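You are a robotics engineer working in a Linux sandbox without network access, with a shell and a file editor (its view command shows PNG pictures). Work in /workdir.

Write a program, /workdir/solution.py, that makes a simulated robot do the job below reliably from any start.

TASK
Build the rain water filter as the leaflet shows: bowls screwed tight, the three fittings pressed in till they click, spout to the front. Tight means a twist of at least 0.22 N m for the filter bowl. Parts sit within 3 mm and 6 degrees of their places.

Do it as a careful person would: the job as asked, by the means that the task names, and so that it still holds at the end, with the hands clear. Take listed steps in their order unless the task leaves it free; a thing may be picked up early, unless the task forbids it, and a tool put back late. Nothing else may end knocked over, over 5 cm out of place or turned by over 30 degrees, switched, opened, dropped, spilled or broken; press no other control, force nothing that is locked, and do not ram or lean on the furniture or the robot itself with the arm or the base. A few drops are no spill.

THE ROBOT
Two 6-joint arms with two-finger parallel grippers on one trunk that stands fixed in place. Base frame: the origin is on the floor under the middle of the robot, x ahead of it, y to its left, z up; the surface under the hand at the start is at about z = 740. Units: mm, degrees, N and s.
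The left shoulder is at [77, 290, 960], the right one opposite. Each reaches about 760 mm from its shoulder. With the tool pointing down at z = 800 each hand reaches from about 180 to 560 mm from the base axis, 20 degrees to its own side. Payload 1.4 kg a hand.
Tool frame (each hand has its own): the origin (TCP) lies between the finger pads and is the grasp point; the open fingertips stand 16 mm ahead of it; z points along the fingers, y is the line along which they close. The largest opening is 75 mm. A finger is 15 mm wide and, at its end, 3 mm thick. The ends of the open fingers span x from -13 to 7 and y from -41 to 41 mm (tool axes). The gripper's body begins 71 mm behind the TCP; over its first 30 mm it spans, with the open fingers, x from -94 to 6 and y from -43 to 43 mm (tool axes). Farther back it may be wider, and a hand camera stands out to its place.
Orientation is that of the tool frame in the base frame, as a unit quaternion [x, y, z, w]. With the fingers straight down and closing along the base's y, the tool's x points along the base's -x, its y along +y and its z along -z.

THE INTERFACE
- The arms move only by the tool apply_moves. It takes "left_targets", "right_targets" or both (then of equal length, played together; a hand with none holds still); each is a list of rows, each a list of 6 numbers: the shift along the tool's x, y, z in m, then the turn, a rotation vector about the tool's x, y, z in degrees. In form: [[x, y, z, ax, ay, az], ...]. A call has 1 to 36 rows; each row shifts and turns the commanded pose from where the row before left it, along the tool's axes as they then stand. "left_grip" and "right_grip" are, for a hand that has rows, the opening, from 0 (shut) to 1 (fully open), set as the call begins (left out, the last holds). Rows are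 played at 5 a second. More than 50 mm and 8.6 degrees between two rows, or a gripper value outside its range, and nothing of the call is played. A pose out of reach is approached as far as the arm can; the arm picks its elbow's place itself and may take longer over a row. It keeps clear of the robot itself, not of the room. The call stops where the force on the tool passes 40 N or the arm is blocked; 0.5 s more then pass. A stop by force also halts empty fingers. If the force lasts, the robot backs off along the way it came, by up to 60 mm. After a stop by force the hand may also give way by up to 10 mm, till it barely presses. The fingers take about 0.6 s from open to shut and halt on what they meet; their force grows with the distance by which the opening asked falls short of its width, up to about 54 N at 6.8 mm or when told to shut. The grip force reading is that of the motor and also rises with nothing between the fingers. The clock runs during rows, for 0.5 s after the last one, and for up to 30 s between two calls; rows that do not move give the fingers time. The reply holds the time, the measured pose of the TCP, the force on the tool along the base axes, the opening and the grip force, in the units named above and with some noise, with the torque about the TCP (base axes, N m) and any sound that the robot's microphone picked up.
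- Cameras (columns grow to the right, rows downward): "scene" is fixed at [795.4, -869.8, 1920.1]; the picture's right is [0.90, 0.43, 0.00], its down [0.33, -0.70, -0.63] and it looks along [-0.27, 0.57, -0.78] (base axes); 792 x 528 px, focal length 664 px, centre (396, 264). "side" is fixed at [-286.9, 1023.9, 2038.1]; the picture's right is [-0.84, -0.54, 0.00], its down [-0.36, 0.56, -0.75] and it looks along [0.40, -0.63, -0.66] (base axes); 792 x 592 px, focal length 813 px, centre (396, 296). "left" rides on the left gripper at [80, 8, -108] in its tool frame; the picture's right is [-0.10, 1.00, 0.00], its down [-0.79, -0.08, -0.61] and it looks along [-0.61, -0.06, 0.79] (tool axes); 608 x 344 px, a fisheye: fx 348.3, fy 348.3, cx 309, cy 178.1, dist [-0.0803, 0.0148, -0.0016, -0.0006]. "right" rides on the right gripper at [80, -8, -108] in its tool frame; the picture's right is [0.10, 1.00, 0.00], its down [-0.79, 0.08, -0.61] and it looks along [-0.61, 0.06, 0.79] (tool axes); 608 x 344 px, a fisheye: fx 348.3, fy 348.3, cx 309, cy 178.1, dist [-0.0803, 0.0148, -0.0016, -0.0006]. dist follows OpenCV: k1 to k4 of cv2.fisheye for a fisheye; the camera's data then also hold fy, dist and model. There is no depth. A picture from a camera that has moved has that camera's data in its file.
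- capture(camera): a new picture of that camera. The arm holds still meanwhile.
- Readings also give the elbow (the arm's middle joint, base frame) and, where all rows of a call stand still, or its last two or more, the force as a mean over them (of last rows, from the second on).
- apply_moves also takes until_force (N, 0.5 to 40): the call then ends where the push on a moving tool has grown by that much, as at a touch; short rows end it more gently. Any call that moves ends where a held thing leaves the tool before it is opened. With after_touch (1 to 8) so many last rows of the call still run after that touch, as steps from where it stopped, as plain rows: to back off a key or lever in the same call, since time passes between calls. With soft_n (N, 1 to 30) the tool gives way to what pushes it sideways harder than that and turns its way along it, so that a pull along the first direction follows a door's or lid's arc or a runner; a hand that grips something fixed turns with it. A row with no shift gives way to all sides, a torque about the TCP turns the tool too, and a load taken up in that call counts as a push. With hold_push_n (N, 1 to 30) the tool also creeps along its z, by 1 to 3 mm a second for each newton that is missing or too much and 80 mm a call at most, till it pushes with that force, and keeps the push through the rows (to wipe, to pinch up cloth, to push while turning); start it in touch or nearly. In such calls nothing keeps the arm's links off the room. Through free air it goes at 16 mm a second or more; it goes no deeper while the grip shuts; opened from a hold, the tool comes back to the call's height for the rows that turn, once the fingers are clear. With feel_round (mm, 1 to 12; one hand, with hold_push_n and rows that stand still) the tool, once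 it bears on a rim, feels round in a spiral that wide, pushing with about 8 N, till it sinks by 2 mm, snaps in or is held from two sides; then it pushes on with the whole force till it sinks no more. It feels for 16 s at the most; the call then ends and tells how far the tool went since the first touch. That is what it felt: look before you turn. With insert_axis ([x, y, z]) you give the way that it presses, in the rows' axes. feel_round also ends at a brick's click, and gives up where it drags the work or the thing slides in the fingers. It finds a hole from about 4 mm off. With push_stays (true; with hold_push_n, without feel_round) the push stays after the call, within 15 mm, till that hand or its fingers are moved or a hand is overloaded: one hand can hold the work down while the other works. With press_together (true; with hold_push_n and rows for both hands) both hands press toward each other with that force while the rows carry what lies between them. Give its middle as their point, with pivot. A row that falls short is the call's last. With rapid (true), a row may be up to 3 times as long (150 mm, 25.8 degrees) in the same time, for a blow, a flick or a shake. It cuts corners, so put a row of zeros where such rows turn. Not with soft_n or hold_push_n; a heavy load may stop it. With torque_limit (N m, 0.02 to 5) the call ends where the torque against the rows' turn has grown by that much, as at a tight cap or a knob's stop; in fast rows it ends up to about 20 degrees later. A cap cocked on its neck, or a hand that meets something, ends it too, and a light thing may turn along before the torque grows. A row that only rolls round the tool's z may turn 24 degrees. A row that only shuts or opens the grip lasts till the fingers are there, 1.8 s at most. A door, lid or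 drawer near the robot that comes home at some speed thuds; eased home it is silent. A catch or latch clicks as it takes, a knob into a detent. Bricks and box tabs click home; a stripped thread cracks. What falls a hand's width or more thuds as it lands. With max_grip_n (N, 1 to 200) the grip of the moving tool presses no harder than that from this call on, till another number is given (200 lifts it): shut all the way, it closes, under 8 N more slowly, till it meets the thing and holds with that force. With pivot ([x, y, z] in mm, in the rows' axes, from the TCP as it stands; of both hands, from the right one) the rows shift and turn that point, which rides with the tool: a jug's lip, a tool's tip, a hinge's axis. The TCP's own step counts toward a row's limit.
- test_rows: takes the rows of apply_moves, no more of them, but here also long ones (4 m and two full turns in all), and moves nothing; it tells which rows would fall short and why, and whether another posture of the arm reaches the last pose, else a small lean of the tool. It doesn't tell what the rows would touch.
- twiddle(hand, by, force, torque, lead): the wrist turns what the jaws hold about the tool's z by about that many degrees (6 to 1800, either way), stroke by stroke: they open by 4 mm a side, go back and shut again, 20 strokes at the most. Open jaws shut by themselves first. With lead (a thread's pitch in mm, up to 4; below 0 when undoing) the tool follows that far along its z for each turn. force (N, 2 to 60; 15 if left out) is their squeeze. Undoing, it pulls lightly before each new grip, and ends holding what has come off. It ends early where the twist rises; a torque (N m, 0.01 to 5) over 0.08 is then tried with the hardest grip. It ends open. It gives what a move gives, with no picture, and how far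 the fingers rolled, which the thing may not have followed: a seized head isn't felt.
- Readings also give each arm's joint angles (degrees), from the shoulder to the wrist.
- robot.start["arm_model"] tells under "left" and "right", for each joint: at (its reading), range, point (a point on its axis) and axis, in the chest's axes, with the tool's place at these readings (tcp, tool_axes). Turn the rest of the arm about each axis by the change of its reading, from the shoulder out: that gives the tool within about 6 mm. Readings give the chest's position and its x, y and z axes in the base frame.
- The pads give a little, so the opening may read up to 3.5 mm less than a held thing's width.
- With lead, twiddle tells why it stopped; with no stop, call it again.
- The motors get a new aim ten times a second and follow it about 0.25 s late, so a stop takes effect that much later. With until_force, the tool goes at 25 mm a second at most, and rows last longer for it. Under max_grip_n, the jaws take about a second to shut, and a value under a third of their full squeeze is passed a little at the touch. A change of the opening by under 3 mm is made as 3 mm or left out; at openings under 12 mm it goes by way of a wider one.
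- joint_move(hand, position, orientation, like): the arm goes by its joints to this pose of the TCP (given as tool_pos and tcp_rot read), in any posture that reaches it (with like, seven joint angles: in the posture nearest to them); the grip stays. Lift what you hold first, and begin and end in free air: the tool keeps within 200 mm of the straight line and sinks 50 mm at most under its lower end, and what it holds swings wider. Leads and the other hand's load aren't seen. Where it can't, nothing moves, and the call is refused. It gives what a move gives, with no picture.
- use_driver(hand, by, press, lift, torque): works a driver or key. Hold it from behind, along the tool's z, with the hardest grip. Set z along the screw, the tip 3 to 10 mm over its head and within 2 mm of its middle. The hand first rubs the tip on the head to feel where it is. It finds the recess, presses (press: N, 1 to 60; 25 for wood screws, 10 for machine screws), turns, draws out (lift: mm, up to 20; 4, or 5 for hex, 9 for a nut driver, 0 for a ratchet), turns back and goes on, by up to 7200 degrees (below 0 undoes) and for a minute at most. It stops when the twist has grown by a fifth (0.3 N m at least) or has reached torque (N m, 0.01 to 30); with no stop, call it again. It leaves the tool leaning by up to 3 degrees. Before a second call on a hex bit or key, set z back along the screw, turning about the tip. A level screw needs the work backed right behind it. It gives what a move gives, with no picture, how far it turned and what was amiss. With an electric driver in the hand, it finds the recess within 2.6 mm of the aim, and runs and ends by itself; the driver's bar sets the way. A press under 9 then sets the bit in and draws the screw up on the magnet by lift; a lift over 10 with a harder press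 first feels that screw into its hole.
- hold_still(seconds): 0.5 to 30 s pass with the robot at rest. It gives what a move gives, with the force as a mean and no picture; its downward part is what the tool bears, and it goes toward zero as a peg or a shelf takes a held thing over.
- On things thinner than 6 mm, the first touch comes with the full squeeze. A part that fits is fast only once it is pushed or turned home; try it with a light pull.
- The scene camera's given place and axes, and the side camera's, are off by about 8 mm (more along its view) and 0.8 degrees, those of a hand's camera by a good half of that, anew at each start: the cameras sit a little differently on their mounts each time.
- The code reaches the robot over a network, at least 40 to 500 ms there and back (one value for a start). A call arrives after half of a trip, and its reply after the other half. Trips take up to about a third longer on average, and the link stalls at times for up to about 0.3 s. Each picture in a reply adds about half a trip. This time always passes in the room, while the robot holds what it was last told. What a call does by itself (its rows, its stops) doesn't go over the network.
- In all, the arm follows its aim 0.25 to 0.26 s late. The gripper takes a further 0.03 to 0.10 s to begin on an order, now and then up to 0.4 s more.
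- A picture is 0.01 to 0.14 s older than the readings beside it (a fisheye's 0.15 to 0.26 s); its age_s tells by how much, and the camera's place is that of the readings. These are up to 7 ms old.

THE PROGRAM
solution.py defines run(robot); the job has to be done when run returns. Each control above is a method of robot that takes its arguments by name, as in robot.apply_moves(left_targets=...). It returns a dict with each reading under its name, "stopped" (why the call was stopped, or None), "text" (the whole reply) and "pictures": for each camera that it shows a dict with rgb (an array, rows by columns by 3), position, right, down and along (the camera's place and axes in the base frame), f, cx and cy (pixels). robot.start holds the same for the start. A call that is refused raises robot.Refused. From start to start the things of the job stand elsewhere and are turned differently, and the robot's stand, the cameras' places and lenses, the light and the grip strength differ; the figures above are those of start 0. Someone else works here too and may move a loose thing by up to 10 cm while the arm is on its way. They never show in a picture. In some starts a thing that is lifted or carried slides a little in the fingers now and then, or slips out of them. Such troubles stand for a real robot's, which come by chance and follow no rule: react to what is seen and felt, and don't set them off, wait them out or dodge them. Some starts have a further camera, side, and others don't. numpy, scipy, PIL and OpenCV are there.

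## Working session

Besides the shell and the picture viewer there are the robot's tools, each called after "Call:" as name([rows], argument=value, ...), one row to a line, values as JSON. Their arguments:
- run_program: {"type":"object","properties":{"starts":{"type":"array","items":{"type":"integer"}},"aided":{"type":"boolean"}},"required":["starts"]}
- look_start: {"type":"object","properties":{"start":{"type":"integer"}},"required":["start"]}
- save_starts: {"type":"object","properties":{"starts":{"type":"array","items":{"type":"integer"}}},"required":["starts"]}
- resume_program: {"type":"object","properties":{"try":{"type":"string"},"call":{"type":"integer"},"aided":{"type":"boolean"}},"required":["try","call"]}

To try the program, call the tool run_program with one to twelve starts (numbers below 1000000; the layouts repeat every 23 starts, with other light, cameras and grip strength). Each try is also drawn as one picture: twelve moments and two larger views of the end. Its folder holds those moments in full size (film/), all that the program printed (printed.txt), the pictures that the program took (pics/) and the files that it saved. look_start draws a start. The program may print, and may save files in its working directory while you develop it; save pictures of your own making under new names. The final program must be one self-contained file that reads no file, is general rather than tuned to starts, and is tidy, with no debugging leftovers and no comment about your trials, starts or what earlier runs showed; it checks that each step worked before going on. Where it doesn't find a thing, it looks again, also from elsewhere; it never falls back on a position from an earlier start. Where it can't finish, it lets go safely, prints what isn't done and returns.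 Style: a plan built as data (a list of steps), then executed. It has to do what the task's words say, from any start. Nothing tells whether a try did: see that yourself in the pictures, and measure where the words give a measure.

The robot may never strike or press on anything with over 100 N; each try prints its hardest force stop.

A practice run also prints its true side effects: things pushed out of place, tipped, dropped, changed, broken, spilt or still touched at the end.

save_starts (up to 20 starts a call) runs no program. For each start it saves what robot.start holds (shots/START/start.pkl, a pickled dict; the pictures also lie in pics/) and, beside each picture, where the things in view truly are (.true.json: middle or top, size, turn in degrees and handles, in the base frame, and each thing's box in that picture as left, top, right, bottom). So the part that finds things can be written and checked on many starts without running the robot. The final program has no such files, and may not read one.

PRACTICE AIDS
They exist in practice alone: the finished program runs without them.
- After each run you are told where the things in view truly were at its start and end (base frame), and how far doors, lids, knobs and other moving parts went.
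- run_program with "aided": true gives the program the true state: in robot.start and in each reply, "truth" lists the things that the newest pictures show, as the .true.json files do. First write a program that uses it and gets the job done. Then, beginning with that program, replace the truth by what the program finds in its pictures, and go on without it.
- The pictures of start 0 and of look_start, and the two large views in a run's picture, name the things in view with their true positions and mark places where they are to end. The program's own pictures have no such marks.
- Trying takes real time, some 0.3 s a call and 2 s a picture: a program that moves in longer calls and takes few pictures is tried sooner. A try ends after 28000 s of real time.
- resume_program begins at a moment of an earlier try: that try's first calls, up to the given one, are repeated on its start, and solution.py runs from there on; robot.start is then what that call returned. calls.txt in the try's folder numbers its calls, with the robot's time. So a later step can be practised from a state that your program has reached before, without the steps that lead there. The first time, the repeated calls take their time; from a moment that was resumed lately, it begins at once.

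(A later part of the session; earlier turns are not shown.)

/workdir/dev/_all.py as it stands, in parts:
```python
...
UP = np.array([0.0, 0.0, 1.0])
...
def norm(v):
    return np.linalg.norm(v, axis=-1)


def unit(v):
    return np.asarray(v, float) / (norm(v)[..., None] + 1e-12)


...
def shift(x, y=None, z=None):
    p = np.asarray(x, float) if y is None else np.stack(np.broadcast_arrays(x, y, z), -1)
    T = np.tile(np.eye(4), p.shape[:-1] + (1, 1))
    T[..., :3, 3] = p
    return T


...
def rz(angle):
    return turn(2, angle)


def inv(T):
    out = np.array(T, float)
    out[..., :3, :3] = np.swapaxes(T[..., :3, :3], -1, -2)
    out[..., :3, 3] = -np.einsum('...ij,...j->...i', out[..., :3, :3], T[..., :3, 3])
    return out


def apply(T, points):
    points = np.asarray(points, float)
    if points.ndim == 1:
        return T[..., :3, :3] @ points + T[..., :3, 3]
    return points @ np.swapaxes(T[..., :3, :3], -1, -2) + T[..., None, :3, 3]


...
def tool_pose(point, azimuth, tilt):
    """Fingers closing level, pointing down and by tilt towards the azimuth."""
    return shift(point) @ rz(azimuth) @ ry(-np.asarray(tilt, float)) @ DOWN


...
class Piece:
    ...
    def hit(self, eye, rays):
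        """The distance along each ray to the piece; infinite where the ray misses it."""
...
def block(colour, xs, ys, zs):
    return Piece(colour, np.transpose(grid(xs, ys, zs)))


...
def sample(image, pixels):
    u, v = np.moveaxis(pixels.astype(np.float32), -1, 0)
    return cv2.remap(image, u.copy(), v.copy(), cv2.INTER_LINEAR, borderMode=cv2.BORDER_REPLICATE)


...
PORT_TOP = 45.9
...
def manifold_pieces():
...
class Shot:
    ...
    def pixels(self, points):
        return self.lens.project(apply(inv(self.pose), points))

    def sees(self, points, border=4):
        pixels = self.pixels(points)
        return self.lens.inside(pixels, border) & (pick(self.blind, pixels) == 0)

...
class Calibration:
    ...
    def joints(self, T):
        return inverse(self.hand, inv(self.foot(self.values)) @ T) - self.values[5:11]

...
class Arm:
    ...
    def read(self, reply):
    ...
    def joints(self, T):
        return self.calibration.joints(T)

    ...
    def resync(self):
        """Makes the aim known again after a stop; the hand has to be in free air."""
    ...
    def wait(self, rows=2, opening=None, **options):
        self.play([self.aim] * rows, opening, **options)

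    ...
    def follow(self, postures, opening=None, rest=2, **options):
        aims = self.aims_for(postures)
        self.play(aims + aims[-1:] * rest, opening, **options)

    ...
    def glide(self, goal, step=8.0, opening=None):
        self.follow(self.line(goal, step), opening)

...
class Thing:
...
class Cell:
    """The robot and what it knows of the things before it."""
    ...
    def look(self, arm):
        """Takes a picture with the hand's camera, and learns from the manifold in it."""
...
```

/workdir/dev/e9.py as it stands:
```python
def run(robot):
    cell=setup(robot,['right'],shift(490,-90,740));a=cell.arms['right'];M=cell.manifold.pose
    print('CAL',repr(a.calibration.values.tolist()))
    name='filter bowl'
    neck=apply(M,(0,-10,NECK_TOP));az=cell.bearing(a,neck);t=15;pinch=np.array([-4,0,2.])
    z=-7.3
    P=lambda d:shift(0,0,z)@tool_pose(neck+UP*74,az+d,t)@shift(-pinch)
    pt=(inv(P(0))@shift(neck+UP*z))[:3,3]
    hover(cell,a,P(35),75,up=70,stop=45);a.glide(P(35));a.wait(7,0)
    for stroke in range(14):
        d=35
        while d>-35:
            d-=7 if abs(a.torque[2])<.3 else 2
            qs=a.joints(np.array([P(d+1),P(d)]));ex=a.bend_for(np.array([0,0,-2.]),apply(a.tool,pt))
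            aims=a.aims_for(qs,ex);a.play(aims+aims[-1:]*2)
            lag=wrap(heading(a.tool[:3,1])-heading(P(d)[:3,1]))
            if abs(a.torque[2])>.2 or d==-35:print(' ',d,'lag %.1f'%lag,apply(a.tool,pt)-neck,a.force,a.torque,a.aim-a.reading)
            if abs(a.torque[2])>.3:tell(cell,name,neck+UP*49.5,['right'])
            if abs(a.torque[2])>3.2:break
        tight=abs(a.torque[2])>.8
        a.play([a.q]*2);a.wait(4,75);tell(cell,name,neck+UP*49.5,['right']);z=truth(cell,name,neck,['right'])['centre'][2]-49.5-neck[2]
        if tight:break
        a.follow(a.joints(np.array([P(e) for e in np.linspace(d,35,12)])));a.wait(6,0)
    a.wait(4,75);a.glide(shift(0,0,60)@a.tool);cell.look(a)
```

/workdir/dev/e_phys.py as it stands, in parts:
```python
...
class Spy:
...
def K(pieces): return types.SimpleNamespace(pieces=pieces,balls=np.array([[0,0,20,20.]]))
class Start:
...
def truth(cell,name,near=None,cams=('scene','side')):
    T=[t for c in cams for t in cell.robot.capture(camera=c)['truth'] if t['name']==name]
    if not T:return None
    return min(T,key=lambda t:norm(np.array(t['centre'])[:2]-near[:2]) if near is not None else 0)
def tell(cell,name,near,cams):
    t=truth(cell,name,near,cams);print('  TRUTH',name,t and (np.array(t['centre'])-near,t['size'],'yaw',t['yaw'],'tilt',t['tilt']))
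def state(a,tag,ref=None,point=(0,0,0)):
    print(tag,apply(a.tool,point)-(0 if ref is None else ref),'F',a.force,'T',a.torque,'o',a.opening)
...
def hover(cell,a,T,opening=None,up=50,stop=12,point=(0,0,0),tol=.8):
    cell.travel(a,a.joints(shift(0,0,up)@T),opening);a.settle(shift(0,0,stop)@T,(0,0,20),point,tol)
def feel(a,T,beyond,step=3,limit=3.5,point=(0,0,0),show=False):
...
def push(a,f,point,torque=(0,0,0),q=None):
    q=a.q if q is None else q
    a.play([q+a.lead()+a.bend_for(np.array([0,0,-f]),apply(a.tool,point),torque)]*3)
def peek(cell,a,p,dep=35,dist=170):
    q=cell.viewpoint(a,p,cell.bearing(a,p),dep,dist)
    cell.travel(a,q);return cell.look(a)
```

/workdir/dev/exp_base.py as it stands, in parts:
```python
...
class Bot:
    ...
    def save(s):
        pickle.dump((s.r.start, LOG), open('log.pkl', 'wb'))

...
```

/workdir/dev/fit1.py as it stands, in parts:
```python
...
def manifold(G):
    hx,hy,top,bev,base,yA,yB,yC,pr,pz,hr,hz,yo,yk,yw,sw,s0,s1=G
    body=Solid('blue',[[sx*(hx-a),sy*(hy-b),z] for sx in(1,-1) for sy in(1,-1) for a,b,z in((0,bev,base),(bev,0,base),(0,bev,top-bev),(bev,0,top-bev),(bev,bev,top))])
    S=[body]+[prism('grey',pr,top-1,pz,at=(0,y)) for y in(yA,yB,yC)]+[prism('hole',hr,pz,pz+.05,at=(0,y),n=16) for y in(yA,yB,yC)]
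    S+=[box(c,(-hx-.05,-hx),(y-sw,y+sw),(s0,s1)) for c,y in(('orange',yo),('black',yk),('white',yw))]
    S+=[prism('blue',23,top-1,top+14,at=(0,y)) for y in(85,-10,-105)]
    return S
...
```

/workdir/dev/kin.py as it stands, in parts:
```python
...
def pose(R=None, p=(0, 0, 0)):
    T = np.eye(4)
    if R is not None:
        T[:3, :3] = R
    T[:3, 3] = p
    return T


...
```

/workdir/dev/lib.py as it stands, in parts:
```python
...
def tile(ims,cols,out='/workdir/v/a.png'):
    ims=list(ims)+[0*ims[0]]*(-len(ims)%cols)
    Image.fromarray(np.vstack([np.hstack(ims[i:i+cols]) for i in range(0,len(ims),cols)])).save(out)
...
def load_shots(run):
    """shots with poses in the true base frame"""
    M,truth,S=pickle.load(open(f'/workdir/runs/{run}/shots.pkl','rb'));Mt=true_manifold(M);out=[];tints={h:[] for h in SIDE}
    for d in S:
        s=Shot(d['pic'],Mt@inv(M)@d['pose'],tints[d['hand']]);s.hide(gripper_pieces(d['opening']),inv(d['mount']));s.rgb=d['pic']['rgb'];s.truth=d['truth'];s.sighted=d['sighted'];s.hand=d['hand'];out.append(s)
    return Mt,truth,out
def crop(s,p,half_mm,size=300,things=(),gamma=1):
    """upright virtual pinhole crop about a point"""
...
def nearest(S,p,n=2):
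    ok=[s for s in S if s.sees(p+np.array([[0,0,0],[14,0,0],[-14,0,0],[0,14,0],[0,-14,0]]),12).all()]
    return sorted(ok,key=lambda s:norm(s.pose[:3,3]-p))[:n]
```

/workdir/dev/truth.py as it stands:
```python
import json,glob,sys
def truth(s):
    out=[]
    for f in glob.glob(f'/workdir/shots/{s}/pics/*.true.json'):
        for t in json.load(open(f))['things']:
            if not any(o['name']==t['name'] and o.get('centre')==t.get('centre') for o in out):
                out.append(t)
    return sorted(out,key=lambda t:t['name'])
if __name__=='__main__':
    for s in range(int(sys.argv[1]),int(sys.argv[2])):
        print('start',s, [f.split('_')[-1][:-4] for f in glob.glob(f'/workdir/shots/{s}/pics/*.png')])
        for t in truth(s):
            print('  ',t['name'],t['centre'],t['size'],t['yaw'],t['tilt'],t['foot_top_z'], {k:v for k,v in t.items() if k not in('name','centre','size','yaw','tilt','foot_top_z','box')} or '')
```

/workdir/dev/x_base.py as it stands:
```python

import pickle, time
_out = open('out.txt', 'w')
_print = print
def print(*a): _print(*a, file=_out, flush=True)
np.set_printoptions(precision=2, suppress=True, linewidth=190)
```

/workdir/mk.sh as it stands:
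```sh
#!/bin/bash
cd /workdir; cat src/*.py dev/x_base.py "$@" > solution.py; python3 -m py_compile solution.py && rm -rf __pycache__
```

```bash
cd /workdir; cat runs/014_start13/out.txt | sed 's/array//; s/\[58.0, 58.0, 99.0\]//; s/filter bowl//' | cut -c1-400 | head -120
```

```text
CAL [16.01296823716909, -0.42271818223089674, 6.8776809751652985, -0.23941484419224873, -1.5755493223489265, 0.22211529096691077, 0.6656981971811423, 0.6804005565678738, 2.735364886982631, 0.34372310592510885, -0.21225996907671904, 1.9211512022875232, -3.5037144148335138, 1.6756684883317627, 0.46784971708094036, 0.22125548308498802, 0.39616250184290686]
  -35 lag -0.2 [-2.38  1.18 -7.45] [-10.15  -7.76   0.35] [ 0.69 -0.19  0.14] [ 0.7   1.5  -0.29  0.43  1.62  0.46]
  TRUTH  (([ 0. ,  0. , -7.3]), , 'yaw', 149.0, 'tilt', 0)
  -35 lag 0.2 [-0.79  0.68 -6.19] [-8.57 -6.07  0.82] [0.38 0.04 0.13] [ 0.55  1.78 -0.51  0.84  1.29  0.85]
  TRUTH  (([ 0. ,  0. , -8.3]), , 'yaw', 79.0, 'tilt', 0)
  -35 lag 0.1 [-0.63  0.65 -7.43] [-8.67 -6.85  0.62] [0.48 0.05 0.16] [ 0.61  1.59 -0.23  0.61  1.38  0.76]
  TRUTH  (([ 0. ,  0. , -8.3]), , 'yaw', 9.0, 'tilt', 0)
  -35 lag -0.2 [-0.14  0.43 -7.28] [-9.99 -7.13  0.34] [ 0.63 -0.25  0.12] [ 0.59  1.68 -0.35  0.74  1.18  0.46]
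  TRUTH  (([ 0. ,  0. , -9.3]), , 'yaw', -61.0, 'tilt', 0)
  28 lag 0.6 [-0.06  1.28 -7.85] [9.78 3.88 3.11] [-0.01  0.34  0.3 ] [-0.26 -0.87  1.37 -0.78  1.11  1.1 ]
  26 lag 1.5 [ 0.08  1.02 -7.87] [8.59 3.99 2.34] [-0.07  0.05  0.33] [-0.25 -0.88  1.4  -0.81  1.28  1.98]
  TRUTH  (([ 0. ,  0. , -9.3]), , 'yaw', -69.0, 'tilt', 0)
  24 lag 1.9 [ 0.26  1.02 -7.89] [9.18 4.08 2.68] [-0.11  0.17  0.45] [-0.22 -0.87  1.36 -0.78  1.45  2.46]
  TRUTH  (([ 0. ,  0. , -9.3]), , 'yaw', -70.0, 'tilt', 0)
  22 lag 2.6 [ 0.31  0.9  -7.9 ] [9.29 3.64 2.7 ] [-0.03  0.21  0.59] [-0.2  -0.85  1.33 -0.79  1.64  3.13]
  TRUTH  (([ 0. ,  0. , -9.3]), , 'yaw', -71.0, 'tilt', 0)
  20 lag 3.7 [ 0.22  1.34 -7.54] [10.47  2.12  2.67] [0.25 0.42 0.71] [ 0.4  -0.78  1.29 -0.81  1.83  4.1 ]
  TRUTH  (([ 0. ,  0. , -9.3]), , 'yaw', -72.0, 'tilt', 0)
  18 lag 4.4 [ 0.14  1.24 -7.74] [ 6.05 -0.14  0.79] [0.46 0.11 0.9 ] [ 0.41 -0.83  1.34 -0.88  2.03  4.87]
  TRUTH  (([ 0. ,  0. , -9.3]), , 'yaw', -73.0, 'tilt', 0)
  16 lag 5.6 [ 0.06  1.29 -7.75] [ 5.93 -0.71  1.25] [0.47 0.12 1.06] [ 0.41 -0.87  1.42 -1.01  2.33  6.03]
  TRUTH  (([ 0. ,  0. , -9.3]), , 'yaw', -74.0, 'tilt', 0)
  14 lag 6.5 [ 0.13  1.26 -7.76] [ 6.84 -0.89  1.35] [0.49 0.15 1.26] [ 0.4  -0.92  1.5  -1.09  2.52  6.9 ]
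  TRUTH  (([ 0. ,  0. , -9.3]), , 'yaw', -75.0, 'tilt', 0)
  12 lag 7.7 [ 0.08  1.07 -7.75] [ 4.02 -2.3   0.05] [0.55 0.06 1.45] [ 0.39 -0.95  1.56 -1.2   2.74  8.06]
  TRUTH  (([ 0. ,  0. , -9.3]), , 'yaw', -76.0, 'tilt', 0)
  10 lag 8.7 [ 0.31  0.85 -7.75] [ 5.58 -1.66 -0.07] [0.39 0.09 1.6 ] [ 0.37 -0.98  1.61 -1.23  2.86  9.01]
  TRUTH  (([ 0. ,  0. , -9.3]), , 'yaw', -77.0, 'tilt', 0)
  8 lag 9.0 [ 0.78  1.4  -8.19] [ 8.27 -0.71  1.47] [0.31 0.19 1.62] [ 0.15 -1.02  1.59 -1.    2.35  9.07]
  TRUTH  (([ 0. ,  0. , -9.3]), , 'yaw', -77.0, 'tilt', 0)
  6 lag 9.9 [ 1.41  0.74 -8.39] [6.87 0.79 0.93] [0.02 0.19 1.76] [-0.47 -1.02  1.53 -0.86  2.53 10.04]
  TRUTH  (([ 0. ,  0. , -9.3]), , 'yaw', -78.0, 'tilt', 0)
  4 lag 8.0 [ 2.42  1.27 -8.33] [7.49 1.7  1.04] [0.   0.1  1.43] [-0.53 -1.04  1.55 -0.53  1.97  8.18]
  TRUTH  (([ 0. ,  0. , -9.3]), , 'yaw', -78.0, 'tilt', 0)
  2 lag 7.3 [ 3.04  1.33 -8.34] [9.29 2.58 2.18] [-0.01  0.17  1.32] [-0.52 -1.03  1.51 -0.3   1.79  7.54]
  TRUTH  (([ 0. ,  0. , -9.3]), , 'yaw', -78.0, 'tilt', 0)
  0 lag 6.5 [ 2.94  1.17 -8.34] [8.55 2.84 1.45] [0.06 0.21 1.19] [-0.5  -1.01  1.48 -0.24  1.61  6.79]
  TRUTH  (([ 0. ,  0. , -9.3]), , 'yaw', -79.0, 'tilt', 0)
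  -2 lag 5.9 [ 3.01  1.08 -8.34] [7.96 2.21 0.85] [0.02 0.19 1.07] [-0.51 -0.99  1.43 -0.17  1.41  6.14]
  TRUTH  (([ 0. ,  0. , -9.3]), , 'yaw', -79.0, 'tilt', 0)
  -4 lag 4.8 [ 3.04  1.16 -8.3 ] [6.61 1.36 0.36] [0.17 0.12 0.96] [-0.47 -0.96  1.39  1.51  1.25  5.09]
  TRUTH  (([ 0. ,  0. , -9.3]), , 'yaw', -79.0, 'tilt', 0)
  -6 lag 4.5 [ 2.18  0.6  -8.48] [7.17 2.01 0.4 ] [ 0.23 -0.07  0.87] [-0.41 -0.92  1.29  1.45  1.27  4.84]
  TRUTH  (([ 0. ,  0. , -9.3]), , 'yaw', -79.0, 'tilt', 0)
  -8 lag 6.1 [ 1.9   0.43 -8.57] [4.33 0.56 0.01] [0.07 0.14 1.17] [-0.39 -0.91  1.26  1.46  1.68  6.39]
  TRUTH  (([ 0. ,  0. , -9.3]), , 'yaw', -79.0, 'tilt', 0)
  -10 lag 7.9 [ 1.82  0.46 -8.57] [ 4.29 -0.07 -0.12] [0.14 0.24 1.44] [-0.4  -0.88  1.19  1.56  2.11  8.15]
  TRUTH  (([ 0. ,  0. , -9.3]), , 'yaw', -80.0, 'tilt', 0)
  -12 lag 7.8 [ 0.98  0.23 -8.74] [ 3.74 -0.22  0.2 ] [ 0.25 -0.03  1.49] [-0.41 -0.86  1.13  1.52  2.1   8.11]
  TRUTH  (([ 0. ,  0. , -9.3]), , 'yaw', -80.0, 'tilt', 0)
  -14 lag 9.4 [ 0.76  0.19 -8.75] [ 3.82 -1.42 -0.33] [0.34 0.07 1.82] [-0.4  -0.8   1.02  1.64  2.51  9.66]
  TRUTH  (([ 0. ,  0. , -9.3]), , 'yaw', -80.0, 'tilt', 0)
  -16 lag 10.8 [ 0.47 -0.16 -8.74] [-4.02 -5.42 -4.24] [ 0.28 -0.03  1.98] [-0.38 -0.71 -0.96  1.79  2.81 11.02]
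  TRUTH  (([ 0. ,  0. , -9.3]), , 'yaw', -80.0, 'tilt', 0)
  -18 lag 11.7 [ 0.56 -0.01 -9.06] [-7.96 -7.8   0.47] [0.41 0.14 2.11] [-0.38  1.53 -0.3   1.37  3.02 11.88]
  TRUTH  (([ 0. ,  0. , -9.3]), , 'yaw', -81.0, 'tilt', 0)
  -20 lag 12.8 [ 0.86 -0.12 -8.38] [9.68 0.76 1.18] [0.27 0.15 2.27] [-0.37 -1.1   1.62  1.34  3.21 12.95]
  TRUTH  (([ 0. ,  0. , -9.3]), , 'yaw', -81.0, 'tilt', 0)
  -22 lag 8.9 [ 2.7  -0.07 -8.41] [9.65 1.38 0.75] [ 0.13 -0.01  1.49] [-0.39 -1.02  1.44  1.74  2.07  9.22]
  TRUTH  (([ 0. ,  0. , -9.3]), , 'yaw', -82.0, 'tilt', 0)
  -24 lag 6.9 [ 0.67 -0.48 -8.38] [5.16 0.93 0.25] [ 0.13 -0.04  1.3 ] [-0.37 -0.83  1.15  1.59  1.74  7.29]
  TRUTH  (([ 0. ,  0. , -9.3]), , 'yaw', -82.0, 'tilt', 0)
  -26 lag 6.1 [ 1.01  0.11 -9.29] [-0.75 -2.31  2.83] [0.1  0.09 1.22] [-0.41  1.85  0.89  1.96  1.54  6.45]
  TRUTH  (([ 0. ,  0. , -9.3]), , 'yaw', -82.0, 'tilt', 0)
  -28 lag 5.6 [ 1.64 -0.56 -9.1 ] [-8.2  -5.99  0.29] [0.26 0.08 1.07] [-0.37  1.42 -0.14  1.3   1.3   6.02]
  TRUTH  (([ 0. ,  0. , -9.3]), , 'yaw', -82.0, 'tilt', 0)
  -30 lag 4.8 [ 2.72 -0.07 -8.42] [ 6.34  0.63 -0.17] [0.28 0.15 0.99] [-0.39 -1.18  1.73  1.39  1.06  5.3 ]
  TRUTH  (([ 0. ,  0. , -9.3]), , 'yaw', -82.0, 'tilt', 0)
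  -32 lag 4.5 [ 1.76 -0.32 -8.32] [8.88 3.01 0.87] [0.02 0.11 0.95] [-0.35 -1.    1.46  1.45  1.09  4.99]
  TRUTH  (([ 0. ,  0. , -9.3]), , 'yaw', -82.0, 'tilt', 0)
  -34 lag 6.3 [ 1.51 -0.41 -8.51] [ 7.52  1.85 -0.1 ] [0.11 0.24 1.23] [-0.31 -0.89  1.2   1.82  1.53  6.77]
  TRUTH  (([ 0. ,  0. , -9.3]), , 'yaw', -82.0, 'tilt', 0)
  -36 lag 8.0 [ 1.39 -0.73 -8.49] [ 6.43  0.17 -0.13] [0.24 0.14 1.54] [-0.29 -0.78  1.    2.14  1.86  8.46]
  TRUTH  (([ 0. ,  0. , -9.3]), , 'yaw', -82.0, 'tilt', 0)
  TRUTH  (([ 0. ,  0. , -9.3]), , 'yaw', -82.0, 'tilt', 0)
```

```bash
cd /workdir; cat >> dev/e_phys.py <<'EOF'
def quick(robot,M,cal):
    cell=Cell(Spy(Start(robot)))
    for a in cell.arms.values():a.resync()
    cell.manifold=Thing(K(manifold_pieces()),M);cell.unknown=[([block('',(140,400),(-300,200),(0,290))],M)]
    for h,v in cal.items():
        c=cell.arms[h].calibration;c.PRIOR=c.PRIOR.copy();c.values=np.array(v);c.spread=np.diag((c.PRIOR*.05)**2);c.solve=lambda:None
    return cell
CAL13={'right':[16.01296823716909, -0.42271818223089674, 6.8776809751652985, -0.23941484419224873, -1.5755493223489265, 0.22211529096691077, 0.6656981971811423, 0.6804005565678738, 2.735364886982631, 0.34372310592510885, -0.21225996907671904, 1.9211512022875232, -3.5037144148335138, 1.6756684883317627, 0.46784971708094036, 0.22125548308498802, 0.39616250184290686]}
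EOF
cat > dev/e10.py <<'EOF'
def run(robot):
    cell=quick(robot,shift(490,-90,740),CAL13);a=cell.arms['right'];M=cell.manifold.pose
    cell.unknown+=[([block('',(-30,30),(-40,115),(0,140))],M)]
    name='outlet spout';tr=truth(cell,name,np.array([310,-301,0]),['right','scene']);print(tr)
    c=np.array(tr['centre'],float)
    for da in(-30,30):peek(cell,a,c,35,150) if da<0 else peek(cell,a,c,70,150)
    print([t for t in cell.robot.cap['truth'] if t['name'] in(name,'fittings holder')])
EOF
./mk.sh dev/e_phys.py dev/e10.py; tail -1 runs/014_start13/calls.txt; python3 dev/truth.py 13 14 | cut -c1-250
```

```text
586 948.9 s capture
start 13 ['scene', 'left', 'right', 'side']
   carbon cartridge [630.0, 287.0, 781.0] [36.0, 36.0, 82.0] 23.0 0 [740.0, 822.0] 
   filter bowl [544.0, -361.0, 789.0] [58.0, 58.0, 99.0] -78.0 0 [740.0, 839.0] 
   filter bowl [518.0, -472.0, 789.0] [58.0, 58.0, 99.0] -86.0 0 [740.0, 839.0] 
   filter bowl [439.0, -372.0, 789.0] [58.0, 58.0, 99.0] -80.0 0 [740.0, 839.0] 
   fittings holder [317.0, -217.0, 751.0] [190.0, 50.0, 22.0] -88.0 0 [740.0, 762.0] 
   hose tail [371.0, -49.0, 750.0] [20.0, 20.0, 48.0] 73.0 90 [740.0, 760.0] 
   outlet spout [310.0, -301.0, 775.0] [21.0, 63.0, 52.0] -28.0 4 [747.0, 803.0] 
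   pleated cartridge [538.0, 212.0, 781.0] [36.0, 36.0, 82.0] 41.0 0 [740.0, 822.0] 
   pressure gauge [561.0, -573.0, 760.0] [36.0, 36.0, 40.0] -165.0 0 [740.0, 780.0] 
   resin cartridge [435.0, 291.0, 781.0] [36.0, 36.0, 82.0] 178.0 0 [740.0, 822.0] 
   rubber seal [292.0, 122.0, 759.0] [58.0, 58.0, 6.0] -87.0 0 [756.0, 761.0] 
   rubber seal [297.0, 32.0, 759.0] [58.0, 58.0, 6.0] -87.0 0 [756.0, 761.0] 
   rubber seal [302.0, -58.0, 759.0] [58.0, 58.0, 6.0] -87.0 0 [756.0, 761.0] 
   seal rest [297.0, 32.0, 748.0] [270.0, 70.0, 16.0] -87.0 0 [740.0, 756.0] 
```

```bash
cd /workdir; export OMP_NUM_THREADS=1 OPENBLAS_NUM_THREADS=1; cat > dev/t6.py <<'EOF'
exec(open('/workdir/dev/lib.py').read())
RUNS=['010_start0','010_start6','010_start10','011_start7','011_start8','011_start11','011_start16','011_start20','011_start22']
name=sys.argv[1];half=float(sys.argv[2]);ims=[]
for r in RUNS:
    M,T,S=load_shots(r)
    all_=list(T)
    for s in S:
        for t in s.truth or []:
            if not any(o['name']==t['name'] and norm(np.array(o['centre'])-t['centre'])<5 for o in all_):all_.append(t)
    for t in all_:
        if t['name']==name:
            print(r,t['centre'],t['size'],t['yaw'],t['tilt'],t['foot_top_z'],t.get('handles'))
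            p=np.array(t['centre'],float)
            ims+=[crop(s,p,half,220) for s in nearest(S,p,2)]
tile(ims[:24],6)
EOF
python3 dev/t6.py 'outlet spout' 45
```

```text
010_start0 [302.0, -389.0, 775.0] [21.0, 63.0, 52.0] -9.0 4 [747.0, 803.0] None
010_start6 [343.0, -327.0, 775.0] [21.0, 63.0, 52.0] -31.0 4 [747.0, 803.0] None
010_start10 [314.0, -452.0, 748.0] [21.0, 63.0, 52.0] 70.0 90 [734.0, 762.0] None
011_start7 [377.0, -307.0, 748.0] [21.0, 63.0, 52.0] 82.0 90 [734.0, 762.0] None
011_start8 [393.0, -408.0, 748.0] [21.0, 63.0, 52.0] 163.0 90 [734.0, 762.0] None
011_start11 [356.0, -307.0, 764.0] [21.0, 63.0, 52.0] 59.0 9 [733.0, 794.0] None
011_start16 [294.0, -229.0, 748.0] [21.0, 63.0, 52.0] -105.0 90 [734.0, 762.0] None
011_start20 [267.0, -244.0, 748.0] [21.0, 63.0, 52.0] -71.0 90 [734.0, 762.0] None
011_start22 [354.0, -236.0, 775.0] [21.0, 63.0, 52.0] -33.0 4 [747.0, 803.0] None
```

View /workdir/v/a.png

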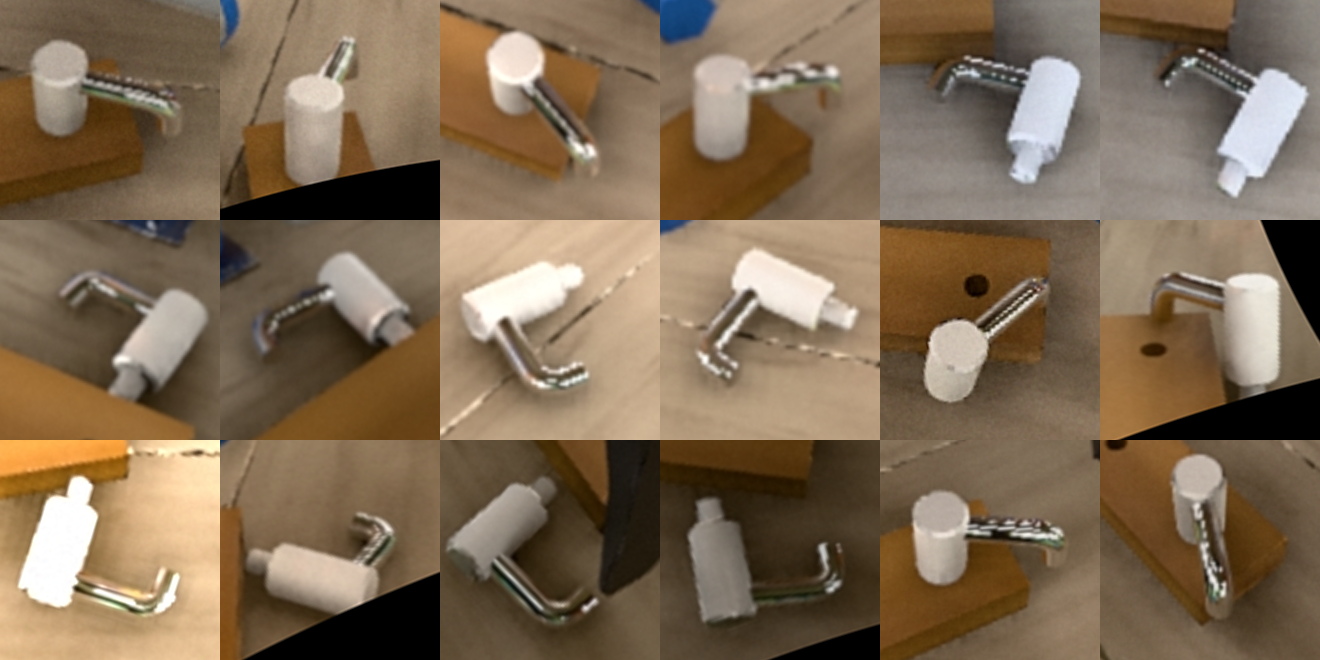

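```bash
cd /workdir; export OMP_NUM_THREADS=1 OPENBLAS_NUM_THREADS=1; python3 dev/t6.py 'pressure gauge' 35; cp v/a.png v/b.png; python3 dev/t6.py 'hose tail' 32; python3 -c "
from PIL import Image
a=Image.open('v/b.png');b=Image.open('v/a.png');W=Image.new('RGB',(a.width,a.height+b.height));W.paste(a,(0,0));W.paste(b,(0,a.height));W.save('v/a.png')"
```

```text
010_start0 [592.0, -252.0, 760.0] [36.0, 36.0, 40.0] 150.0 0 [740.0, 780.0] None
010_start6 [654.0, -303.0, 760.0] [36.0, 36.0, 40.0] 154.0 180 [740.0, 780.0] None
010_start10 [429.0, -130.0, 765.0] [36.0, 36.0, 40.0] -9.0 155 [737.0, 793.0] None
011_start7 [371.0, -507.0, 760.0] [36.0, 36.0, 40.0] -54.0 0 [740.0, 780.0] None
011_start8 [607.0, -233.0, 760.0] [36.0, 36.0, 40.0] -47.0 0 [740.0, 780.0] None
011_start11 [478.0, -121.0, 760.0] [36.0, 36.0, 40.0] -107.0 0 [740.0, 780.0] None
011_start16 [598.0, -110.0, 760.0] [36.0, 36.0, 40.0] 22.0 0 [740.0, 780.0] None
011_start20 [254.0, -364.0, 760.0] [36.0, 36.0, 40.0] -156.0 0 [740.0, 780.0] None
011_start22 [481.0, 102.0, 760.0] [36.0, 36.0, 40.0] 124.0 180 [740.0, 780.0] None
010_start0 [416.0, -16.0, 750.0] [20.0, 20.0, 48.0] -96.0 90 [740.0, 760.0] None
010_start6 [441.0, -10.0, 750.0] [20.0, 20.0, 48.0] 83.0 90 [740.0, 760.0] None
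010_start10 [429.0, -231.0, 750.0] [20.0, 20.0, 48.0] 11.0 90 [739.0, 761.0] None
011_start7 [588.0, -404.0, 750.0] [20.0, 20.0, 48.0] -126.0 90 [740.0, 760.0] None
011_start8 [427.0, 83.0, 750.0] [20.0, 20.0, 48.0] 24.0 90 [740.0, 760.0] None
011_start11 [393.0, -146.0, 750.0] [20.0, 20.0, 48.0] -103.0 90 [740.0, 760.0] None
011_start16 [417.0, -177.0, 750.0] [20.0, 20.0, 48.0] -115.0 90 [738.0, 762.0] None
011_start20 [380.0, 222.0, 750.0] [20.0, 20.0, 48.0] 69.0 90 [740.0, 760.0] None
011_start22 [473.0, -55.0, 750.0] [20.0, 20.0, 48.0] -111.0 90 [740.0, 760.0] None
```

View /workdir/v/a.png

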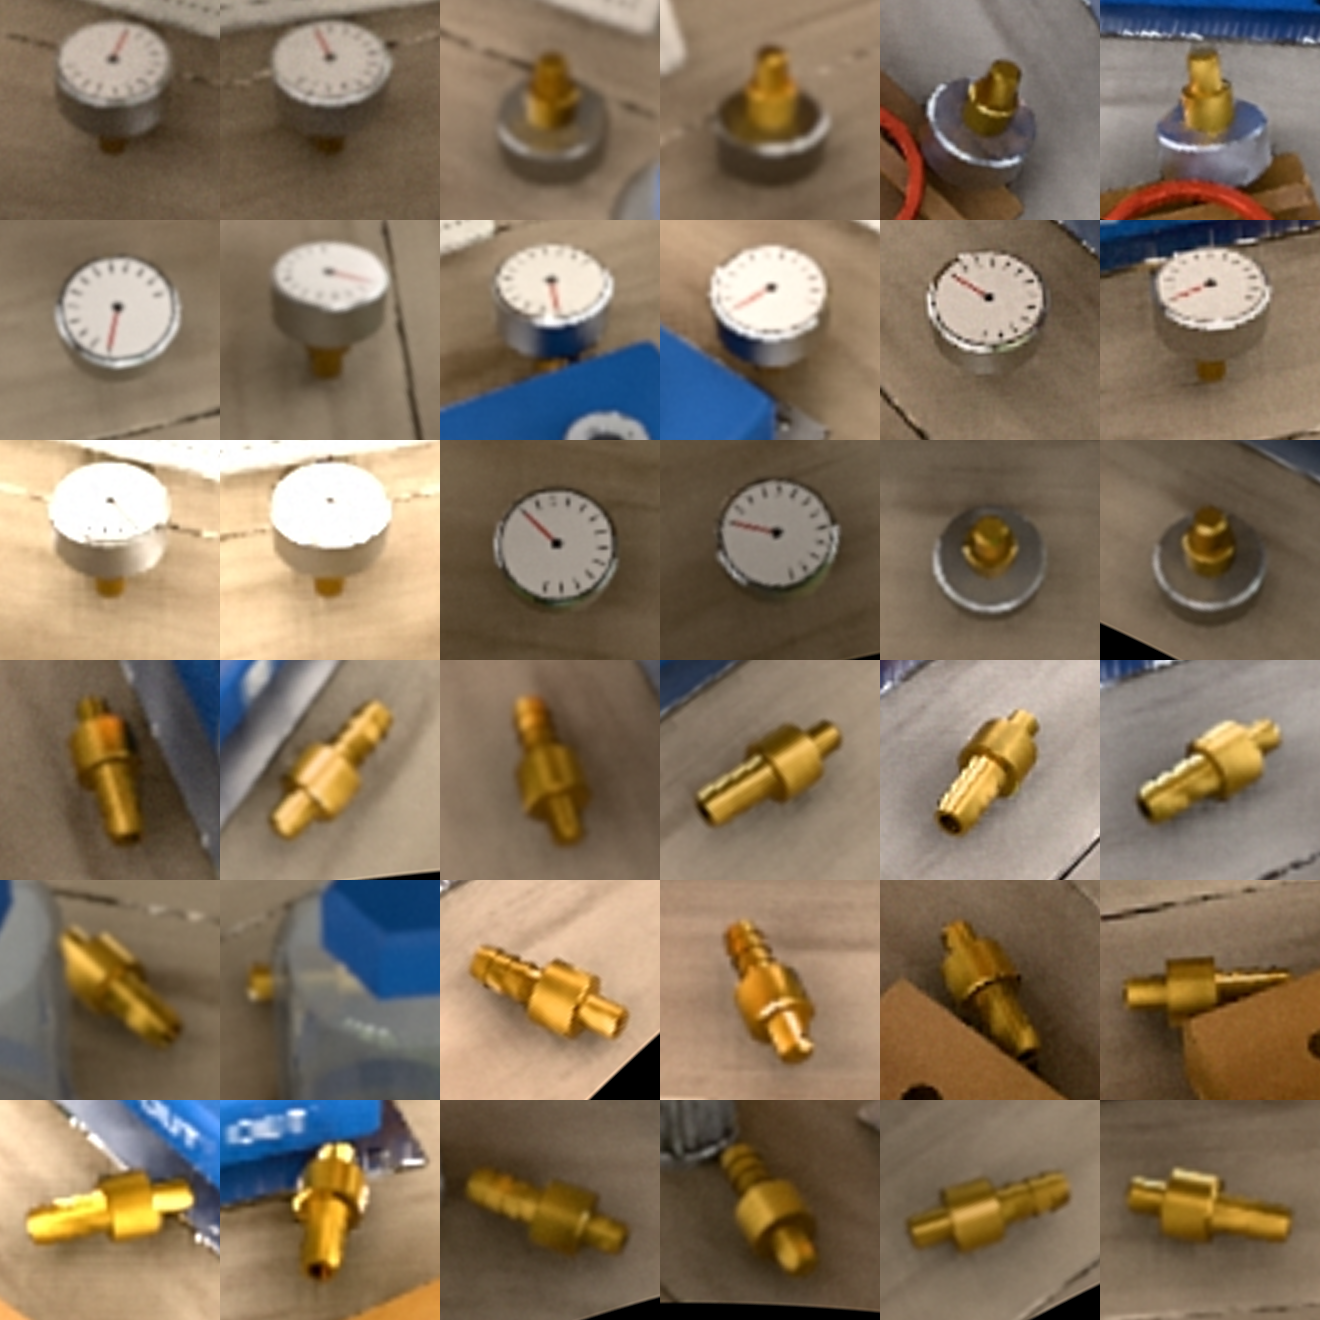

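```bash
cd /workdir; export OMP_NUM_THREADS=1 OPENBLAS_NUM_THREADS=1; cat >> dev/lib.py <<'EOF'
RUNS=['010_start0','010_start6','010_start10','011_start7','011_start8','011_start11','011_start16','011_start20','011_start22']
def all_truth(T,S):
    out=list(T)
    for s in S:
        for t in s.truth or []:
            old=[o for o in out if o['name']==t['name'] and norm(np.array(o['centre'])-t['centre'])<5]
            if not old:out.append(t)
    return out
EOF
cat > dev/t7.py <<'EOF'
exec(open('/workdir/dev/lib.py').read())
ims={}
for r in RUNS:
    M,T,S=load_shots(r);T=all_truth(T,S);n=0
    for t in T:
        p=np.array(t['centre'],float);k=t['name']
        if k=='filter bowl':
            k+=str(t['tilt']>20)
        c=nearest(S,p,1)
        if c:ims.setdefault(k,{})[r]=crop(c[0],p,{'rubber seal':45}.get(k,65),180)
out=[]
for k in('filter bowlTrue','filter bowlFalse','pleated cartridge','carbon cartridge','resin cartridge','rubber seal'):
    v=list(ims[k].values())[:7];out+=v+[0*v[0]]*(7-len(v))
tile(out,7)
EOF
python3 dev/t7.py
```

```text
(no output)
```

View /workdir/v/a.png

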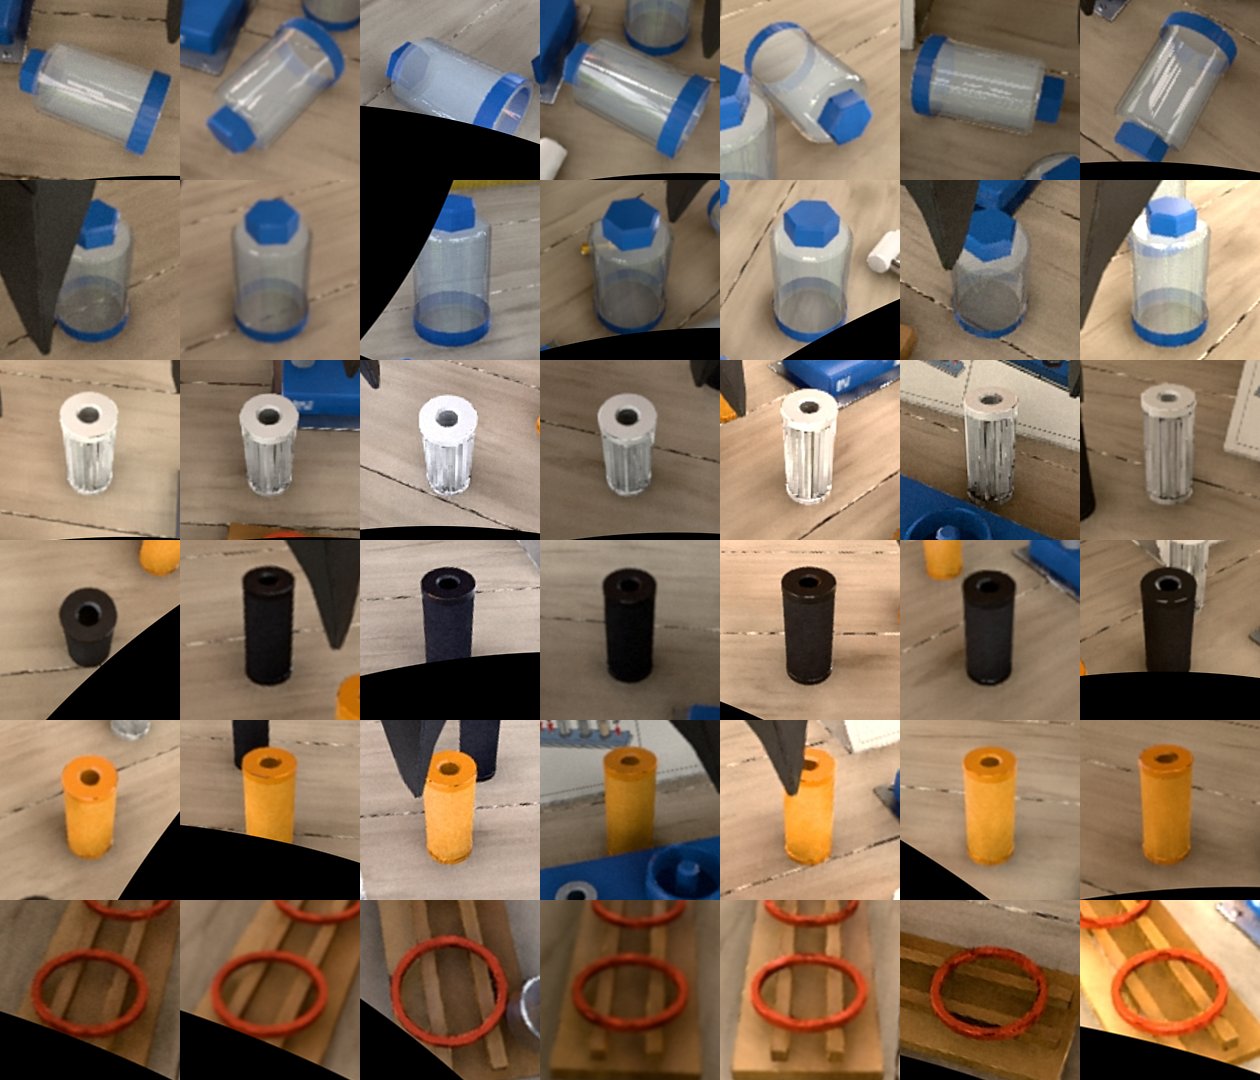

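```bash
cd /workdir; export OMP_NUM_THREADS=1 OPENBLAS_NUM_THREADS=1; cat > dev/t8.py <<'EOF'
exec(open('/workdir/dev/lib.py').read())
rng=np.random.default_rng(0);D={}
def add(k,s,P,r):
    P=np.atleast_2d(P);ok=s.sees(P)&(norm(P-s.pose[:3,3])<480)
    if ok.any():D.setdefault(k,[]).append(np.c_[sample(s.soft,s.pixels(P[ok])[None])[0],np.full(ok.sum(),RUNS.index(r))])
def blocked(s,p,T,me,M):
    e=s.pose[:3,3];d=unit(p-e)
    for o in T:
        if o is me or o['name'] in('seal rest','rubber seal'):continue
        c=np.array(o['centre']);t=(c-e)@d
        if 0<t<norm(p-e)+10 and norm(c-e-t*d)<max(o['size'])/2+5:return True
    return np.isfinite(manifold_pieces_[0].hit(apply(inv(M),e),d[None])[0])and manifold_pieces_[0].hit(apply(inv(M),e),d[None])[0]<norm(p-e)
manifold_pieces_=manifold_pieces()
for r in RUNS:
    M,T,S=load_shots(r);T=all_truth(T,S)
    for s in S:
        for t in T:
            c=np.array(t['centre'],float);n=t['name'];J=rng.uniform(-1,1,(12,3))
            if blocked(s,c,T,t,M):continue
            if n=='hose tail':add('brass',s,c+J*3.5,r)
            if n=='resin cartridge':add('orange',s,c+J*(9,9,25),r)
            if n=='carbon cartridge':add('black',s,c+J*(9,9,25),r)
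            if n=='pleated cartridge':
                add('pleat',s,c+J*(9,9,20),r);a=J[:,0]*np.pi;add('whitetop',s,c+np.c_[12*np.cos(a),12*np.sin(a),41+0*a],r)
            if n=='pressure gauge' and t['tilt']==0:a=J[:,0]*np.pi;add('face',s,c+np.c_[7*np.cos(a),7*np.sin(a),20+0*a],r)
            if n=='rubber seal':a=J[:,0]*np.pi;add('red',s,c+np.c_[26.25*np.cos(a),26.25*np.sin(a),0*a],r)
            if n=='fittings holder':add('holder',s,apply(shift(c)@rz(t['yaw']),J*(60,15,5)),r)
            if n=='seal rest':add('rest',s,apply(shift(c)@rz(t['yaw']),J*(130,25,0)),r)
        P=np.c_[rng.uniform(230,700,60),rng.uniform(-600,500,60),np.full(60,740.)]
        add('table',s,[p for p in P if not blocked(s,p,T,None,M) and all(norm(p-o['centre'])>max(o['size'])/2+15 for o in T)] or [[0,0,0]],r)
cols=dict(table=(128,128,128),rest=(150,90,20),holder=(0,200,0),brass=(255,255,0),orange=(255,130,0),red=(255,0,0),black=(120,0,255),pleat=(0,255,255),whitetop=(255,255,255),face=(255,100,255))
im=np.zeros((650,1300,3),'u1')
for k,c in cols.items():
    X=np.vstack(D[k]);L=np.log(X[:,:3]+.03);F=np.c_[L[:,0]-L[:,1],L[:,2]-L[:,1],L.max(1)]
    print(k.ljust(9),len(X),'rg',np.percentile(F[:,0],[3,15,50,85,97]),'bg',np.percentile(F[:,1],[3,15,50,85,97]),'max',np.percentile(F[:,2],[3,15,50,85,97]))
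    for f in F[rng.permutation(len(F))[:700]]:
        cv2.circle(im,(int(100+f[0]*400),int(150-f[1]*220)),1,c,-1);cv2.circle(im,(int(1100+f[1]*250),int(200-f[2]*200)),1,c,-1)
tile([im],1)
EOF
python3 dev/t8.py
```

```text
table     1462 rg [-0.16 -0.01  0.01  0.04  0.06] bg [-0.11 -0.05 -0.02  0.    0.31] max [-0.37 -0.14  0.01  0.11  0.22]
rest      842 rg [0.19 0.24 0.33 0.8  1.03] bg [-1.71 -1.19 -0.7  -0.4  -0.24] max [-0.7  -0.51 -0.29 -0.06  0.07]
holder    944 rg [0.12 0.17 0.24 0.3  0.36] bg [-1.14 -0.82 -0.48 -0.23 -0.11] max [-0.75 -0.22 -0.06  0.09  0.21]
brass     819 rg [0.09 0.13 0.16 0.23 0.31] bg [-1.98 -1.43 -0.92 -0.62 -0.46] max [-0.34 -0.13  0.13  0.31  0.42]
orange    806 rg [0.17 0.26 0.29 0.32 0.38] bg [-2.04 -1.58 -1.17 -0.78 -0.54] max [-0.1   0.14  0.25  0.33  0.38]
red       2572 rg [0.67 0.79 0.91 1.01 1.13] bg [-1.35 -1.05 -0.72 -0.46 -0.26] max [-0.41 -0.24 -0.06  0.07  0.17]
black     802 rg [-0.1  -0.02  0.1   0.23  0.31] bg [-0.51 -0.22  0.02  0.2   0.39] max [-2.4  -2.15 -1.75 -1.36 -0.93]
pleat     1177 rg [-0.13 -0.11 -0.09 -0.08 -0.06] bg [0.05 0.08 0.1  0.12 0.13] max [-0.23  0.01  0.23  0.41  0.59]
whitetop  1194 rg [-0.15 -0.1  -0.08 -0.06 -0.05] bg [0.07 0.09 0.11 0.13 0.15] max [0.37 0.45 0.53 0.64 0.72]
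face      844 rg [-0.13 -0.1  -0.08 -0.07 -0.01] bg [0.09 0.11 0.12 0.14 0.2 ] max [0.33 0.43 0.57 0.63 0.77]
```

View /workdir/v/a.png

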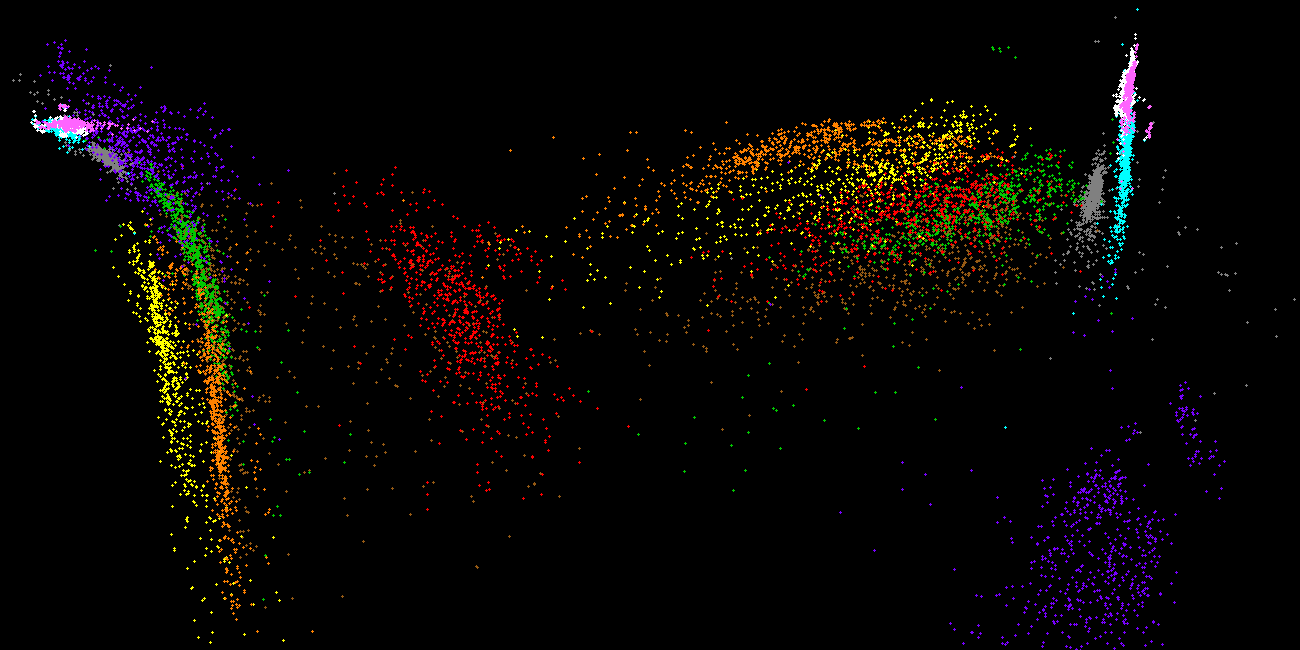

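```bash
cd /workdir; cat > dev/e10.py <<'EOF'
def run(robot):
    cell=quick(robot,shift(490,-90,740),CAL13);a=cell.arms['right'];M=cell.manifold.pose
    cell.unknown+=[([block('',(-30,30),(-40,115),(0,140))],M)]
    name='outlet spout';c=np.array([320.3,-281.7,749.5]);pinch=np.array([-2,0,4.])
    G=tool_pose(c+UP*38,62,5)@shift(-pinch)
    hover(cell,a,G,45,up=70,stop=30);a.glide(G);a.wait(7,0);state(a,'shut',c,pinch)
    pt=(inv(a.tool)@shift(c))[:3,3];pt[1]=0
    a.glide(shift(0,0,70)@a.tool);cell.look(a);tell(cell,name,apply(a.tool,pt),['right'])
    port=apply(M,(0,-178,PORT_TOP));G=tool_pose(port,0,5)@shift(-pt)
    hover(cell,a,G,point=pt,tol=.6,stop=6,up=40);cell.look(a);state(a,'hover',port,pt);tell(cell,name,port,['right'])
    print(feel(a,G,20,step=2,show=True,point=pt));state(a,'down',port,pt);cell.look(a);tell(cell,name,port,['right'])
    for f in(3,6,9,12,15,18,21,24,27,30,34):
        push(a,f,pt);state(a,'push %d'%f,port,pt);tell(cell,name,port,['right'])
        if a.sounds:print(cell.robot.last['text']);break
    push(a,0,pt);state(a,'rest',port,pt);cell.look(a);tell(cell,name,port,['right'])
    for f in(-4,-8):push(a,f,pt);state(a,'pull %d'%f,port,pt);tell(cell,name,port,['right'])
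    push(a,0,pt);T=a.tool
    for d in(4,8,12,16,8,0):
        a.follow([a.joints(shift(port)@rz(d)@shift(-port)@T)]*2);state(a,'turn %d'%d,port,pt);tell(cell,name,port,['right'])
    a.wait(5,45);a.glide(shift(0,0,45)@a.tool);cell.look(a);tell(cell,name,port,['right'])
EOF
./mk.sh dev/e_phys.py dev/e10.py
```

```text
(no output)
```

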